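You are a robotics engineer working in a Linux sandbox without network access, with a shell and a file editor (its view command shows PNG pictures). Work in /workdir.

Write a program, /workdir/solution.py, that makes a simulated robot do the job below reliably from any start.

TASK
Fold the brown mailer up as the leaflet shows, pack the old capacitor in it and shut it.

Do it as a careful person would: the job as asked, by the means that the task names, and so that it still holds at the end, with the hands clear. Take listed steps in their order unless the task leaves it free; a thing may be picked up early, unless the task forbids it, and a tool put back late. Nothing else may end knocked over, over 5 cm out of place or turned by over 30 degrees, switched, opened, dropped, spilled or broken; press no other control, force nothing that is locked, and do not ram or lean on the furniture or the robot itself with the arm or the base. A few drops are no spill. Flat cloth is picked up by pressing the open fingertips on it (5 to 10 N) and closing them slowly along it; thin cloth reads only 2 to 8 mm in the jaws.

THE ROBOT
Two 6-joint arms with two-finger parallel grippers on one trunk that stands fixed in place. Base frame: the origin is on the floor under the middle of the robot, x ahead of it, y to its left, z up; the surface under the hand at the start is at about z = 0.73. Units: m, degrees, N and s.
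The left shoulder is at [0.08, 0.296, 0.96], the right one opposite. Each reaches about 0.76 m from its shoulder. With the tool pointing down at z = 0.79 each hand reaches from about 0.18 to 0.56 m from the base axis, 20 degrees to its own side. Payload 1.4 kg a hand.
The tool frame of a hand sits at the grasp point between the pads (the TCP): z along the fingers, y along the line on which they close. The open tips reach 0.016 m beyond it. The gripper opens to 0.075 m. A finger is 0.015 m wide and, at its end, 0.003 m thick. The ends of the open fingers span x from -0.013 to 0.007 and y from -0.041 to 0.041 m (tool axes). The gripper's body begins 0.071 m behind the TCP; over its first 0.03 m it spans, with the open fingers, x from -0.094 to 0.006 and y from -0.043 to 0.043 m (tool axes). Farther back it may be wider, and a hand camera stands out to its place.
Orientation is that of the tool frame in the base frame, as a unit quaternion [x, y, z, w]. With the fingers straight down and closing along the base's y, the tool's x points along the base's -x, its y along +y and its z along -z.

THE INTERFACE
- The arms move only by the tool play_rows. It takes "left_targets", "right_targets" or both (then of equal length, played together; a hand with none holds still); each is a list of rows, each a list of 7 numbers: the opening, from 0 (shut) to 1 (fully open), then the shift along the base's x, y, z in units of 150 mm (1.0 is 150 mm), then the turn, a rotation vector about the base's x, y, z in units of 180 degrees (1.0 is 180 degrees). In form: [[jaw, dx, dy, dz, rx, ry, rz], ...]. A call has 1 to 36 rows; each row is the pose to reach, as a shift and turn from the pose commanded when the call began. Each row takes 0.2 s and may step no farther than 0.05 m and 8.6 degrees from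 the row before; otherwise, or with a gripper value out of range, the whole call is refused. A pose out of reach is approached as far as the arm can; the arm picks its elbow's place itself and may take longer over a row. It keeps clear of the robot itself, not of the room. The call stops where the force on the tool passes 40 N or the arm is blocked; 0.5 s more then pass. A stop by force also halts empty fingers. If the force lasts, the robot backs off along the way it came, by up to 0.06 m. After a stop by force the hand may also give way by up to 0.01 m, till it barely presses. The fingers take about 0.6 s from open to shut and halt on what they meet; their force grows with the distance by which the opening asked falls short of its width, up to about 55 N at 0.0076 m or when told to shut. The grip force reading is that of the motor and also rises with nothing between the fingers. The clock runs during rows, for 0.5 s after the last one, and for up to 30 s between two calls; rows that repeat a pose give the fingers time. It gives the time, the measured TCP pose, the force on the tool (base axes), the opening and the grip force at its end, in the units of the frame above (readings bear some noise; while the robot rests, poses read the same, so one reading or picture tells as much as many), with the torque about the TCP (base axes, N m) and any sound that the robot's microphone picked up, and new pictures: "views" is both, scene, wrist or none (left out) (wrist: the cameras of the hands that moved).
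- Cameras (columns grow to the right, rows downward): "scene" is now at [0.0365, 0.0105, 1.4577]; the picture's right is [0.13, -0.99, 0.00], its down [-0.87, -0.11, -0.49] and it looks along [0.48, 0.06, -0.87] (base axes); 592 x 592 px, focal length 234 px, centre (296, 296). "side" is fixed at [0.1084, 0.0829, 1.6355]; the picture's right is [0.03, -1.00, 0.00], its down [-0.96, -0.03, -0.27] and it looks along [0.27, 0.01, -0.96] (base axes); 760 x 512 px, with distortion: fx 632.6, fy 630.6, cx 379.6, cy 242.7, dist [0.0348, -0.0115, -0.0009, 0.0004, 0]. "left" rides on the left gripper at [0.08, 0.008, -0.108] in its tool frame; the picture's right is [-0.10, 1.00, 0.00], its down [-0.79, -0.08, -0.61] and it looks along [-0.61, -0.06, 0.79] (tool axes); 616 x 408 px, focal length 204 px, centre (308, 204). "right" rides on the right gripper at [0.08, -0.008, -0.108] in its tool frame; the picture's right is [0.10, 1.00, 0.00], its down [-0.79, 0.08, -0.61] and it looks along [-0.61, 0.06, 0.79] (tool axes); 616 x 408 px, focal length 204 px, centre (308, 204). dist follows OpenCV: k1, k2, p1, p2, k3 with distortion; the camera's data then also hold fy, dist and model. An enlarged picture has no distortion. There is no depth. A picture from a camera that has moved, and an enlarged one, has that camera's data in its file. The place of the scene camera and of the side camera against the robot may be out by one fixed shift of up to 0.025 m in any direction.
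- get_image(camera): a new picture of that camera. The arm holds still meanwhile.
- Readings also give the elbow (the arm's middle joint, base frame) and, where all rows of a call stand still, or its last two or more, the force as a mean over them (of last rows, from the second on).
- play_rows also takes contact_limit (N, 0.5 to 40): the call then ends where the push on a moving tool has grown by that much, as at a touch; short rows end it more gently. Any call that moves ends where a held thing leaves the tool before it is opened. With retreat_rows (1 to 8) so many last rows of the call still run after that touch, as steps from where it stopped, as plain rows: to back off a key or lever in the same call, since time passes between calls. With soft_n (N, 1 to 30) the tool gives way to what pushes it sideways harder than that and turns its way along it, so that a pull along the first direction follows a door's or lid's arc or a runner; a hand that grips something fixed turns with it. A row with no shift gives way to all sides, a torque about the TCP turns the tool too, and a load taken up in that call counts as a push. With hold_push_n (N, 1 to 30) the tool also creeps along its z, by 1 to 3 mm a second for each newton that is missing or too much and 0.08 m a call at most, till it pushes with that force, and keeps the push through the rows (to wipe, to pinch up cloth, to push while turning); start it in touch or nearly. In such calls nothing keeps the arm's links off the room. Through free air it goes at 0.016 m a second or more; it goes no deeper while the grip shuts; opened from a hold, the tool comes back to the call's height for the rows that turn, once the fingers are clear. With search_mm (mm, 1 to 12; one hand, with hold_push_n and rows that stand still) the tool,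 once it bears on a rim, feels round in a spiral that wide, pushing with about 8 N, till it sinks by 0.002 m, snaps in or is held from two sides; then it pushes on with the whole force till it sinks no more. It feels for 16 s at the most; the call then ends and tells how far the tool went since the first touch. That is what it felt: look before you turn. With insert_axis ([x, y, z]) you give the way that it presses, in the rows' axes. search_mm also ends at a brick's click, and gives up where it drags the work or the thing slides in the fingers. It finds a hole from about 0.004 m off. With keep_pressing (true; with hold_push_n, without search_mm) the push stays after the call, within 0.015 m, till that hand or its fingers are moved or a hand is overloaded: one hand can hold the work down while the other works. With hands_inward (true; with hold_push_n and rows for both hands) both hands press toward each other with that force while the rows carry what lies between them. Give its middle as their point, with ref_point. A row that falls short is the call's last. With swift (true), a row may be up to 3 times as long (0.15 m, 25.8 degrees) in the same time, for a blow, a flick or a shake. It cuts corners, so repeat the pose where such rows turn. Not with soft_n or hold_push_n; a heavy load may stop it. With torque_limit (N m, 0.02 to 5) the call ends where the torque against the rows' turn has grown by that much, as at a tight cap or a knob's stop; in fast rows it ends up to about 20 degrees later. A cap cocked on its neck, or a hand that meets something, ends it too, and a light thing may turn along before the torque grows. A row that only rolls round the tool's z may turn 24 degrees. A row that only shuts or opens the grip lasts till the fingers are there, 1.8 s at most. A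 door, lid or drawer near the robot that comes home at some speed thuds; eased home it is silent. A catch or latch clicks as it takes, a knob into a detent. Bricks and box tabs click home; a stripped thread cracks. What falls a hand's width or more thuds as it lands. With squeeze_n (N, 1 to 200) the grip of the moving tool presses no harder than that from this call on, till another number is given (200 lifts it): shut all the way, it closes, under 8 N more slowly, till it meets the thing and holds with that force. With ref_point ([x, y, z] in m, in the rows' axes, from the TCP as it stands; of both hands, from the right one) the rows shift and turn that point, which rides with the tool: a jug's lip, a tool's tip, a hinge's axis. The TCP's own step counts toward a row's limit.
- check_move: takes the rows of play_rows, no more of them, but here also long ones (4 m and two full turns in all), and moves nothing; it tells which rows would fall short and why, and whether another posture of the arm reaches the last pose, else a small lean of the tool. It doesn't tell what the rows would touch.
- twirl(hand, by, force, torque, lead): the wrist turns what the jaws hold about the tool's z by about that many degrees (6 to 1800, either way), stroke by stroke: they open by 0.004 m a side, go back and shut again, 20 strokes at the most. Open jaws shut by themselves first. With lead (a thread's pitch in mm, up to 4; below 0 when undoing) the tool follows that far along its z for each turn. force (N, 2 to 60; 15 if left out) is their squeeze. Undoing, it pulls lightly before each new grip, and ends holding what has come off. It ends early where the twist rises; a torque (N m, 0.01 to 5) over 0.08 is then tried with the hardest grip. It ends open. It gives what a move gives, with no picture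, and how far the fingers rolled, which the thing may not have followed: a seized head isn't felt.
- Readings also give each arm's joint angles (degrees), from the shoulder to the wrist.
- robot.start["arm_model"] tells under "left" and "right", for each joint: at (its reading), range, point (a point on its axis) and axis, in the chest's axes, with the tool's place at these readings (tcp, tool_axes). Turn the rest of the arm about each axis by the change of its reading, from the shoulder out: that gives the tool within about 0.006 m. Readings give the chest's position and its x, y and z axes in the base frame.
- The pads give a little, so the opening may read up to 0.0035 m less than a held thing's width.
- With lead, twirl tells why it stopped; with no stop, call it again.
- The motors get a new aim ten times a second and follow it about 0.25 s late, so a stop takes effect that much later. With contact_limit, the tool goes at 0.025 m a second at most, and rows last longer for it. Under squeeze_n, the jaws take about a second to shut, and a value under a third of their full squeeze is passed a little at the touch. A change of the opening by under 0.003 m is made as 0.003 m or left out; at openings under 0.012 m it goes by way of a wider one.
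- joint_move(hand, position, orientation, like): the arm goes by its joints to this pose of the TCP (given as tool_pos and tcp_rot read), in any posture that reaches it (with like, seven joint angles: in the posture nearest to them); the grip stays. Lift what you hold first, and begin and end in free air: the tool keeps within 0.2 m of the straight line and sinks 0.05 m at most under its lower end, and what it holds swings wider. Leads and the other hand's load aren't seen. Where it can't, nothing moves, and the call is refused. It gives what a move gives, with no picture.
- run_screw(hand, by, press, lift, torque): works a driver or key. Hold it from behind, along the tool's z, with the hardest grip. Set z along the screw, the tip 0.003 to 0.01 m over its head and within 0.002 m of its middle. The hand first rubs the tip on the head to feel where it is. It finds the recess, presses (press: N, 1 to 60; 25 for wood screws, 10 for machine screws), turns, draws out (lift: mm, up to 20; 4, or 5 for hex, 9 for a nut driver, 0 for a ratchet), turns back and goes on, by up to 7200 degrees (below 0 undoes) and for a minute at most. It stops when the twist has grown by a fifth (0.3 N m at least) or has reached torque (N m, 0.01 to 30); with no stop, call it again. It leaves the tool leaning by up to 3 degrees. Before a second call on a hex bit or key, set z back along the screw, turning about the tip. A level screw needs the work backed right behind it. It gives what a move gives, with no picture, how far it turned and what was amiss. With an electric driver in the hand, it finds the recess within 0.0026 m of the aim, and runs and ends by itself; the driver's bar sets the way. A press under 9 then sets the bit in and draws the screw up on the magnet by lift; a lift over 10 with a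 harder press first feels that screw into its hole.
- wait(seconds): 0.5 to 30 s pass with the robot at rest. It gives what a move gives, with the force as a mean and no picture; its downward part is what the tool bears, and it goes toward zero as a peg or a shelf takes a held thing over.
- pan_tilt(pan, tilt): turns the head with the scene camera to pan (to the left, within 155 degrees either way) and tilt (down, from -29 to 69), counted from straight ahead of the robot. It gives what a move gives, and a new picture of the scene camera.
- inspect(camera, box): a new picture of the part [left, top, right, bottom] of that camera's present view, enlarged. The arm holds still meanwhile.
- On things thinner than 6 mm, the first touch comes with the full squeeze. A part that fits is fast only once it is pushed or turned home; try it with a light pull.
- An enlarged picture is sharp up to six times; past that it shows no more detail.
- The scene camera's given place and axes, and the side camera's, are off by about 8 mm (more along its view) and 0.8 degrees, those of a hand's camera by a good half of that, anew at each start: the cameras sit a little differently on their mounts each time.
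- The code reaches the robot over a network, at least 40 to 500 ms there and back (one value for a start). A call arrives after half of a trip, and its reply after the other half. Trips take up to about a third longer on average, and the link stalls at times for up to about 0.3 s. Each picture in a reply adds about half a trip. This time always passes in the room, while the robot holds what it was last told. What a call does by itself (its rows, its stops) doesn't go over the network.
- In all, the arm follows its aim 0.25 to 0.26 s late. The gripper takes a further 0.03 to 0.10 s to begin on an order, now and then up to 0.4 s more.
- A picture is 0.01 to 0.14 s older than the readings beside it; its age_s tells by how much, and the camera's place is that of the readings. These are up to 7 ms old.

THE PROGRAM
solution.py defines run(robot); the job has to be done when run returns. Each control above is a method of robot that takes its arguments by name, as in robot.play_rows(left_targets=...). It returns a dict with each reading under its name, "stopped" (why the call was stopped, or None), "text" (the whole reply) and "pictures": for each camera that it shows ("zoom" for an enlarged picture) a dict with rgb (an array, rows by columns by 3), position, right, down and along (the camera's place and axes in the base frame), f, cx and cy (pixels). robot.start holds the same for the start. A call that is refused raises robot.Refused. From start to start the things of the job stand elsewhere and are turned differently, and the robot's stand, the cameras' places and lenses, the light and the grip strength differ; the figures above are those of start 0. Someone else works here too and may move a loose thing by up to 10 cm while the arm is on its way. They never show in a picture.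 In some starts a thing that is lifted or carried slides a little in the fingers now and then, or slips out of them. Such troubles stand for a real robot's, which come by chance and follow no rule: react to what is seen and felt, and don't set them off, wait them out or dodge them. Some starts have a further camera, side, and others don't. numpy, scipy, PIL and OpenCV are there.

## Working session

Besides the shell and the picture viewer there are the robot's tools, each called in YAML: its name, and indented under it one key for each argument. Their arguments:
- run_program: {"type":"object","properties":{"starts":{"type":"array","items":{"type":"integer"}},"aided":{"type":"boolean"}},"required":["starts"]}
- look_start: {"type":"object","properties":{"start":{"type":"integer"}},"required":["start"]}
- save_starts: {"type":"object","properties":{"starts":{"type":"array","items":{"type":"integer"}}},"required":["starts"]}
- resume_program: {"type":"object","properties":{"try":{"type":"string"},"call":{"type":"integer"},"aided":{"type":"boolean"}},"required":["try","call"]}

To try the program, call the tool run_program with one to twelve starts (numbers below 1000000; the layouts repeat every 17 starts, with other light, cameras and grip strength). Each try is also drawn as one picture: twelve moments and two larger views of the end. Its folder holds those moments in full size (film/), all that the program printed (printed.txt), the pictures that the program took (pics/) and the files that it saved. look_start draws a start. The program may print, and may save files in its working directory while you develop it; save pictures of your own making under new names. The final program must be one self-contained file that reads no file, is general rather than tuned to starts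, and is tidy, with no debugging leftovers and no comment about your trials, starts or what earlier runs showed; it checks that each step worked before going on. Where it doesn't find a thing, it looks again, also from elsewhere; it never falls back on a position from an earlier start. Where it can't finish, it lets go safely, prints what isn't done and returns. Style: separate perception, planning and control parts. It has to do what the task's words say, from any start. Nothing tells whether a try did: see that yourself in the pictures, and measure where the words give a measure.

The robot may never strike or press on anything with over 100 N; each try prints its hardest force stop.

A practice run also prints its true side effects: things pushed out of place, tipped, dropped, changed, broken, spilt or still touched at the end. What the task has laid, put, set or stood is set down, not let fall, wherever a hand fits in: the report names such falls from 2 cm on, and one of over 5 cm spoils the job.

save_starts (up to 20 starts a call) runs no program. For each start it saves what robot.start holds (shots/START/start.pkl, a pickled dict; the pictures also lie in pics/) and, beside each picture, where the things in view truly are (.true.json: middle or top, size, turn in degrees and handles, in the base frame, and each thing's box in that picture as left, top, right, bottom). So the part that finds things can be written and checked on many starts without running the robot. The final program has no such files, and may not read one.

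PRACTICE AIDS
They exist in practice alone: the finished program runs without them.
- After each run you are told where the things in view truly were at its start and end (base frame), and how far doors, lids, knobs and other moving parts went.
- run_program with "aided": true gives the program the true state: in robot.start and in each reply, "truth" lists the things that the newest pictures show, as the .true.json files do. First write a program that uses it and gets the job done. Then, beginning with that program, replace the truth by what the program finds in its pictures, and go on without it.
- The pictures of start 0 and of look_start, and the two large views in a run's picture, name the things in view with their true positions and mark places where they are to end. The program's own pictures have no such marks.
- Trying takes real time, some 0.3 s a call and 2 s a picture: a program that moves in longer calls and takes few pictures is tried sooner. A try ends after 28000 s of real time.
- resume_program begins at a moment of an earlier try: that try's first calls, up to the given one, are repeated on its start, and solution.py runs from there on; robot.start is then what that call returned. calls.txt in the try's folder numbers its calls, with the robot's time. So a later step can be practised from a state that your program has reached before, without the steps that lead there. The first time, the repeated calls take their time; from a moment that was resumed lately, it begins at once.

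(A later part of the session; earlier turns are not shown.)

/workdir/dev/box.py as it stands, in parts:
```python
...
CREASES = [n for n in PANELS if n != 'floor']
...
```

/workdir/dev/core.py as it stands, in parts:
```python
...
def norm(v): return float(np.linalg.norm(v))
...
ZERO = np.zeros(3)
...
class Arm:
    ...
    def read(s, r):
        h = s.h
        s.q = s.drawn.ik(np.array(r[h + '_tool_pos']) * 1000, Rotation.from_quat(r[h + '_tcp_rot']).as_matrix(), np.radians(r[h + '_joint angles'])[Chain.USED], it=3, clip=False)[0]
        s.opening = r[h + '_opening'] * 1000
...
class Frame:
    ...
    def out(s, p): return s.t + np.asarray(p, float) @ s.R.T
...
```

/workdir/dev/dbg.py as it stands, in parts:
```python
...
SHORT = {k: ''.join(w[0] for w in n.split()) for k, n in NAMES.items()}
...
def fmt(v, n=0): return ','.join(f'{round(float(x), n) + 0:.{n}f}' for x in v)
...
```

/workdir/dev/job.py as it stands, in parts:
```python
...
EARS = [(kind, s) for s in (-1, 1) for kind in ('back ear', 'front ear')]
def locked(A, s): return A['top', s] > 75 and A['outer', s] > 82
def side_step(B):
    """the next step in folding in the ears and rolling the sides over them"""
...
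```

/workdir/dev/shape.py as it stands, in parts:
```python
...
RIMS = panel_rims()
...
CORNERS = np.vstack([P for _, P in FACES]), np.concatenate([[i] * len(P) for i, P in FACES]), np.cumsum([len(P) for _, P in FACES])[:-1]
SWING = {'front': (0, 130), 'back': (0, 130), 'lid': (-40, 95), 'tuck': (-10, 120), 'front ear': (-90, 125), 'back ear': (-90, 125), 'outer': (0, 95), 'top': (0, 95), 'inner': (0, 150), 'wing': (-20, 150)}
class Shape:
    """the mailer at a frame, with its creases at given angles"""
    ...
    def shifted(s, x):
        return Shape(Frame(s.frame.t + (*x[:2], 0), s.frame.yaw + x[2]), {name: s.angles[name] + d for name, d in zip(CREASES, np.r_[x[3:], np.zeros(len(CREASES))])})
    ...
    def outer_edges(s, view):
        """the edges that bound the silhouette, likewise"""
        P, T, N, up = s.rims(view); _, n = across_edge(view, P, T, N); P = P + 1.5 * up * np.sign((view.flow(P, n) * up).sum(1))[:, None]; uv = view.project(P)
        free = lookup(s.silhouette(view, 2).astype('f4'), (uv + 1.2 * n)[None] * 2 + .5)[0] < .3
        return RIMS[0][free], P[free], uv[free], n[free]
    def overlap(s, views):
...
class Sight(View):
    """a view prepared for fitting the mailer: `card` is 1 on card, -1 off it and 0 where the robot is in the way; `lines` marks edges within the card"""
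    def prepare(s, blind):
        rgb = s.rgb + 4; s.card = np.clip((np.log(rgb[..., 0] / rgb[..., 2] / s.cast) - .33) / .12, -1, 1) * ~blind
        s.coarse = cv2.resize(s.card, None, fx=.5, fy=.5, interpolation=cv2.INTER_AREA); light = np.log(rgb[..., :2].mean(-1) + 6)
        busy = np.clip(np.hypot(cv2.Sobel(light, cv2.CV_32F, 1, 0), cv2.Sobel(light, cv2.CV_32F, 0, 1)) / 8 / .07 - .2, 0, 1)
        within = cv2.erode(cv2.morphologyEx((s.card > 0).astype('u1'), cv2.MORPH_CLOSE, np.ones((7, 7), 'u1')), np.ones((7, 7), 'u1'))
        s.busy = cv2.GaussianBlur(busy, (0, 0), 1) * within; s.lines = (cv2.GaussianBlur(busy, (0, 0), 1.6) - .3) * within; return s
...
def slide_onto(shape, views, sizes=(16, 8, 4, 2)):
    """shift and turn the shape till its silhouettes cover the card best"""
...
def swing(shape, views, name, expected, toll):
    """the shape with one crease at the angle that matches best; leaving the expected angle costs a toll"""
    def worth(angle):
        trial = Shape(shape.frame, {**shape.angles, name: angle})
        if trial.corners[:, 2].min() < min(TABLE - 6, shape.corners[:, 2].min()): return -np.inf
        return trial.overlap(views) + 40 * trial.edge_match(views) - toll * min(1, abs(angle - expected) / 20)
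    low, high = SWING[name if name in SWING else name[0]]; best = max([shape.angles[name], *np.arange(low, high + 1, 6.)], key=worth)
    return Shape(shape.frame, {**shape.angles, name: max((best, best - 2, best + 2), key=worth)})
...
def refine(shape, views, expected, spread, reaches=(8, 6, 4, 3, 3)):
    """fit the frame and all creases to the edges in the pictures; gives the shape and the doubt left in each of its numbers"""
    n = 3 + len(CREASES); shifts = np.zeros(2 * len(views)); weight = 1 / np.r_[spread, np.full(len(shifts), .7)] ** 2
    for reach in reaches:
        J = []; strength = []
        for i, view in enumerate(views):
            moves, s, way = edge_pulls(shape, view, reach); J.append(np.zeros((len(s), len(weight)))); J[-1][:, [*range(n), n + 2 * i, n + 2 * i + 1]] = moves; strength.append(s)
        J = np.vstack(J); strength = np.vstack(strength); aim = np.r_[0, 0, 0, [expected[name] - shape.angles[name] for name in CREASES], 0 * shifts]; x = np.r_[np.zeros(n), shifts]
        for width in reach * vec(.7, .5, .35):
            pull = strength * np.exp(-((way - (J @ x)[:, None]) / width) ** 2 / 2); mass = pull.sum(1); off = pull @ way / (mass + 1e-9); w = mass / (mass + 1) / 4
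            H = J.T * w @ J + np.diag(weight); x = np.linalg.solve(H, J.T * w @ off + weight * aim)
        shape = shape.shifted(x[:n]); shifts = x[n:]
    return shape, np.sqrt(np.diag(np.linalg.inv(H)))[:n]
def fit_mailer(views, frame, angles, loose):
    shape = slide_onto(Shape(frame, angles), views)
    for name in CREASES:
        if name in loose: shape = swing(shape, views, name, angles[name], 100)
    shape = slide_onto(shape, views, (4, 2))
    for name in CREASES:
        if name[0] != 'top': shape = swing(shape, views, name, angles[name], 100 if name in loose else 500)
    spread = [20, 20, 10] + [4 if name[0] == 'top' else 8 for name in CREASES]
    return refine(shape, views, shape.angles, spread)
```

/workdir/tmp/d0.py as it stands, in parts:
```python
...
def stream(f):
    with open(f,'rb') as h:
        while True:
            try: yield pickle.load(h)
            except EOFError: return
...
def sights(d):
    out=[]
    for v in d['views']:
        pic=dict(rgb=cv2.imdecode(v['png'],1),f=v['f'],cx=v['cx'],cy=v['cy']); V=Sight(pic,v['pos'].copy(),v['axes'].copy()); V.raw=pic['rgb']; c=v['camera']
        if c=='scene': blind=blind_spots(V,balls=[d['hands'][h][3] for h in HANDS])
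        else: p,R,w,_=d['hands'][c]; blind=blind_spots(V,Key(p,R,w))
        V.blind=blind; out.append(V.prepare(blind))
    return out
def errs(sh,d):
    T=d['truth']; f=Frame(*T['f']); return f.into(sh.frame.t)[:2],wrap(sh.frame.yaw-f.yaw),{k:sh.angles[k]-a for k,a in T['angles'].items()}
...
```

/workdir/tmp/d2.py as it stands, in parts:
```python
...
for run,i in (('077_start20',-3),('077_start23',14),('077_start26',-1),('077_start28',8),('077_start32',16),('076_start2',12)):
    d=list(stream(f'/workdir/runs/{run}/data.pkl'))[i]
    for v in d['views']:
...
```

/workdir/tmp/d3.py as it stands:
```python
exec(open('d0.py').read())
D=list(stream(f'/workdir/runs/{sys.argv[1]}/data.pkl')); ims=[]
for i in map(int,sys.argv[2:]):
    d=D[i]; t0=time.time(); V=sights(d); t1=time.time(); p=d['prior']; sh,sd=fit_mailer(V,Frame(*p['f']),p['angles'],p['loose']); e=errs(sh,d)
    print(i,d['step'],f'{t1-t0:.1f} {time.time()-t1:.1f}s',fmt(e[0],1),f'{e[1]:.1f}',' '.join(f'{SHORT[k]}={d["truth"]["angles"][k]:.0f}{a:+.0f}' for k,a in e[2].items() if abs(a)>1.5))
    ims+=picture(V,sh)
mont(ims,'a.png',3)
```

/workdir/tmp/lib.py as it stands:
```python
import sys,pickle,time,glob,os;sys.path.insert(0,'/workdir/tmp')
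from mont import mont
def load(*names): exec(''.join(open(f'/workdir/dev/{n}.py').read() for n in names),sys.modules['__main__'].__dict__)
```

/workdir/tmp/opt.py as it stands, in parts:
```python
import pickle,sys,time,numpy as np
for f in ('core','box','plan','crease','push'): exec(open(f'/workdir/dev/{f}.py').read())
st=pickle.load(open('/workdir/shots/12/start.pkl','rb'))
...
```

```bash
cd /workdir; python3 - <<'P'
def sub(f,a,b,n=1):
    s=open(f'/workdir/dev/{f}.py').read(); assert s.count(a)>=1,(f,a); open(f'/workdir/dev/{f}.py','w').write(s.replace(a,b) if n==0 else s.replace(a,b,n))
sub('shape',"return RIMS[0][free], P[free], uv[free], n[free]","return RIMS[0][free], P[free], (uv - .6 * n * RIMS[3][:, None])[free], n[free]")
sub('shape',"np.full(len(shifts), .7)]","np.repeat([view.doubt for view in views], 2)]")
sub('shape',"def prepare(s, blind):\n        rgb","def prepare(s, blind, doubt):\n        s.doubt = doubt; rgb")
s=open('/workdir/dev/shape.py').read(); s=s[:s.index('def fit_mailer')]+'''def side_creases(s): return [(kind, s) for kind in ('front ear', 'back ear', 'outer', 'top', 'inner')]
def locked(A, s): return A['outer', s] > 80 and A['top', s] + A['inner', s] > 165
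def fit_mailer(views, frame, angles, loose):
    """the shape that the views show, sought from the expected one; the loose creases may be anywhere"""
    fixed = [name for s in (1, -1) if locked(angles, s) and ('outer', s) not in loose for name in side_creases(s)]
    shape = slide_onto(Shape(frame, angles), views)
    for name in CREASES:
        if name in loose and name[0] != 'top': shape = swing(shape, views, name, angles[name], 100)
    shape = slide_onto(shape, views, (4, 2))
    for name in CREASES:
        if name[0] != 'top' and name not in fixed: shape = swing(shape, views, name, angles[name], 100 if name in loose else 500)
    shape.angles.update({name: 90. for s in (1, -1) if locked(shape.angles, s) for name in side_creases(s)}); fixed = [name for s in (1, -1) if locked(shape.angles, s) for name in side_creases(s)]
    spread = [20, 20, 10] + [.3 if name in fixed else 3 if name[0] == 'top' else 8 for name in CREASES]
    return refine(shape.shifted(ZERO), views, shape.angles, spread)
'''
open('/workdir/dev/shape.py','w').write(s)
sub('job',"def locked(A, s): return A['top', s] > 75 and A['outer', s] > 82\n","")
P
cd tmp; sed -i "s/V.prepare(blind))/V.prepare(blind,.3 if c=='scene' else 1.5))/" d0.py; cat > d5.py <<'P'
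exec(open('d0.py').read())
TOL={'front':2.5,'back':2.5,'lid':3,'tuck':4,'wing':5,'front ear':7,'back ear':7,'outer':4,'inner':6}
for run in sys.argv[1:]:
    prev=None; out=[]
    for i,d in enumerate(stream(f'/workdir/runs/{run}/data.pkl')):
        p=d['prior']; A=dict(p['angles']); f=Frame(*p['f']); T=d['truth']
        if prev:
            A.update({k:a for k,a in prev.angles.items() if k not in p['loose']})
            if 'slid' not in d['step']: f=prev.frame
        V=sights(d); sh,sd=fit_mailer(V,f,A,p['loose']); prev=sh; e=errs(sh,d); E=e[2]; TA=T['angles']; bad=[]
        for s in (1,-1):
            if ('inner',s) in E: E['inner',s]+=sh.angles['top',s]-TA.get(('top',s),d['got'][1]['top',s])
            E.pop(('top',s),0)
        if norm(e[0])>2.5 or abs(e[1])>1: bad.append(f'pos {fmt(e[0],1)} {e[1]:.1f}')
        bad+=[f'{SHORT[k]}={TA[k]:.0f}{a:+.0f}' for k,a in E.items() if abs(a)>TOL[k if k in TOL else k[0]] and not(k[0]=='wing' and TA.get('lid',0)>70)]
        if bad: print(run[2:].replace('_start','/'),i,d['step'][:14],*bad,f"t{T['tilt']}" if T['tilt'] else '',flush=True)
        out.append((i,d['step'],e,TA,sd,dict(sh.angles)))
    pickle.dump(out,open(f'ev_{run}.pkl','wb'))
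P
cat > ev.sh <<'P'
cd /workdir/tmp; export OMP_NUM_THREADS=1 OPENBLAS_NUM_THREADS=1
ls ../runs | grep -E "^(${1:-07[67]})_" | xargs -P2 -n1 python3 d5.py | sort -s -k1,1 > ev.txt; wc -l ev.txt
P
time bash ev.sh; cut -c1-150 ev.txt | head -150
```

```text
27 ev.txt
6/1 7 sliding the ma row=-0-4 
6/1 27 rolling the si pos 30.2,89.2 98.0 bw=89-12 low=51+39 liw=73+74 t89
6/2 5 curling a flap fw=54+3 
6/2 23 rolling the si rfe=87+9 row=52-5 
6/2 26 rolling the si lfe=87+10 
6/2 27 rolling the si liw=7+168 
6/2 28 raising the si liw=8+64 
6/2 29 rolling the si pos 0.3,-50.4 67.4 bw=88-5 l=-8+10 tf=26+11 rlw=0-20 low=52+38 liw=78+104 t129
6/4 29 rolling the si riw=75+81 
6/4 30 setting the wa riw=75+82 
6/4 31 setting the wa riw=75+82 
6/4 32 setting the wa riw=75+85 
6/4 33 setting the wa riw=75+80 
6/4 36 rolling the si rfe=86+11 riw=77+77 
6/5 14 sliding the ma pos -57.4,-33.2 -34.0 bw=97+22 l=2-7 rfe=-10-24 rbe=-35+8 row=0-13 riw=48+49 lbe=-35+72 low=1+96 liw=25+64 llw=-0+125 t130
6/5 15 sliding the ma pos -43.4,-43.9 -50.8 fw=96-39 bw=79+43 l=-2-9 tf=-52+163 rbe=-26+8 riw=47+14 lfe=-13+56 lbe=-35+72 low=1+92 liw=25+57 llw=-0+12
6/5 16 sliding the ma pos -15.5,21.5 5.7 bw=-5+131 l=-1-14 row=-2-13 riw=37-8 rlw=-0+13 lfe=-17+65 lbe=-35-34 low=-1+57 liw=20-39 llw=-0-25 t166
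6/5 17 sliding the ma pos -10.4,19.9 5.7 bw=-8+137 rfe=-17+55 rbe=-27-8 riw=34-16 rlw=-0+8 lfe=-17+67 lbe=-35-45 low=-1+56 liw=20-52 llw=-1-14 t165
6/5 18 sliding the ma pos -9.7,-6.0 5.6 l=-1-26 rfe=-17+55 rbe=-27-15 riw=34-23 rlw=-0+6 lfe=-17+69 lbe=-35-46 low=-1+55 liw=20-57 llw=-1-11 t165
6/5 19 sliding the ma pos -9.5,-8.0 4.0 l=-0+46 tf=-51+67 rbe=-27-22 row=-3+10 riw=34-31 rlw=-0+144 lfe=-17+117 lbe=-35-46 low=-1+54 liw=20-60 llw=-1-
6/5 20 sliding the ma pos -9.8,-7.4 5.3 l=-1+45 tf=-51+68 rbe=-27-17 row=-3+13 riw=33-26 rlw=-0+144 lfe=-17+113 lbe=-35-48 low=-1+53 liw=20-56 llw=-1-
7/28 31 shutting the l tf=88+26 
7/32 25 folding the wi tf=25+5 
7/32 26 folding the wi lbe=-70+160 
7/32 27 folding the wi lbe=-70+160 
7/32 31 shutting the l lbe=-71+161 
7/32 32 shutting the l lbe=-71+161 
real	5m44.575s
user	11m0.043s
sys	0m4.142s
```

```bash
cd /workdir/tmp
python3 - <<'P'
exec(open('d0.py').read())
import collections
for run,i in (('076_start4',29),('076_start2',27),('076_start2',28),('077_start32',26)):
    o=pickle.load(open(f'ev_{run}.pkl','rb'))[i]; d=list(stream(f'/workdir/runs/{run}/data.pkl'))[i]
    print(run,i,{SHORT[k]:(round(o[3].get(k,-999)),round(d['prior']['angles'][k]),round(a)) for k,a in o[5].items() if k[0] in('outer','top','inner','back ear')})
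S=collections.defaultdict(list)
for f in glob.glob('ev_077*.pkl'):
    for i,step,e,TA,sd,A in pickle.load(open(f,'rb')):
        S['x'].append(e[0][0]);S['y'].append(e[0][1]);S['yaw'].append(e[1])
        for k,a in e[2].items():
            if abs(a)<20: S[(k if isinstance(k,str) else k[0])+('>' if TA[k]>60 else '<' if TA[k]>10 else '0')].append(a)
print(' | '.join(f'{k} {np.mean(v):.1f}±{np.std(v):.1f}' for k,v in sorted(S.items())))
P
```

```text
076_start4 29 {'rbe': (87, 87, 89), 'row': (52, 90, 53), 'rwt': (26, 90, 88), 'riw': (75, 90, 94), 'lbe': (-999, 88, -26), 'low': (-999, 0, 5), 'lwt': (0, 0, -9), 'liw': (24, 24, 34)}
076_start2 27 {'rbe': (89, 90, 90), 'row': (89, 90, 90), 'rwt': (94, 95, 90), 'riw': (85, 86, 90), 'lbe': (-999, 80, 80), 'low': (24, 90, 22), 'lwt': (14, 90, 91), 'liw': (7, 90, 99)}
076_start2 28 {'rbe': (89, 89, 90), 'row': (89, 89, 90), 'rwt': (94, 94, 90), 'riw': (85, 85, 90), 'lbe': (-999, 80, 85), 'low': (47, 48, 48), 'lwt': (15, 14, 91), 'liw': (8, 7, -4)}
077_start32 26 {'rbe': (90, 90, 90), 'row': (90, 90, 90), 'rwt': (94, 94, 90), 'riw': (86, 86, 90), 'lbe': (-70, -44, 90), 'low': (89, 89, 90), 'lwt': (86, 86, 90), 'liw': (93, 93, 90)}
back ear0 -0.2±0.6 | back ear> 0.2±0.5 | back0 -0.2±0.5 | back> -0.4±0.6 | front ear0 0.2±0.6 | front ear> 0.0±0.8 | front0 -0.5±0.6 | front< 0.0±0.6 | front> -0.4±0.6 | inner0 0.4±2.1 | inner< 0.9±1.3 | inner> 0.8±0.3 | lid0 0.2±0.6 | lid< -0.6±0.2 | lid> -0.0±0.2 | outer0 -0.4±0.7 | outer< -0.1±0.8 | outer> 0.4±0.1 | tuck0 -0.5±0.4 | tuck< 0.1±0.9 | wing0 0.3±0.6 | wing< -1.0±2.2 | wing> -0.1±1.5 | x 0.3±0.5 | y 0.4±0.5 | yaw 0.0±0.2
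```

```bash
cd /workdir && ls && wc -l dev/*.py && cat b.sh mk.sh
```

```text
b.sh
dev
mk.sh
old
pics
runs
s.sh
shots
solution.py
st.sh
start0
tmp
v.sh
    32 dev/acts.py
    63 dev/base.py
    98 dev/box.py
    49 dev/calib.py
    62 dev/can.py
   211 dev/core.py
    79 dev/crease.py
    27 dev/curl0.py
    28 dev/curl1.py
    77 dev/dbg.py
    19 dev/e1.py
     5 dev/e2.py
    42 dev/e3.py
    19 dev/e4.py
    13 dev/e5.py
    15 dev/e6.py
    29 dev/e7.py
    18 dev/e8.py
    32 dev/e9.py
    52 dev/flat.py
    89 dev/job.py
    38 dev/kin.py
   108 dev/mot.py
   240 dev/ops.py
   101 dev/plan.py
    28 dev/push.py
    60 dev/see.py
    15 dev/setup12.py
   124 dev/shape.py
    73 dev/slide.py
    47 dev/survey.py
    12 dev/truesense.py
  1905 total
cd /workdir; ./mk.sh core box see survey plan crease slide push can ops calib job dbg ${1:-truesense}
#!/bin/bash
cd /workdir; for f in "$@"; do cat dev/$f.py; done > solution.py
```

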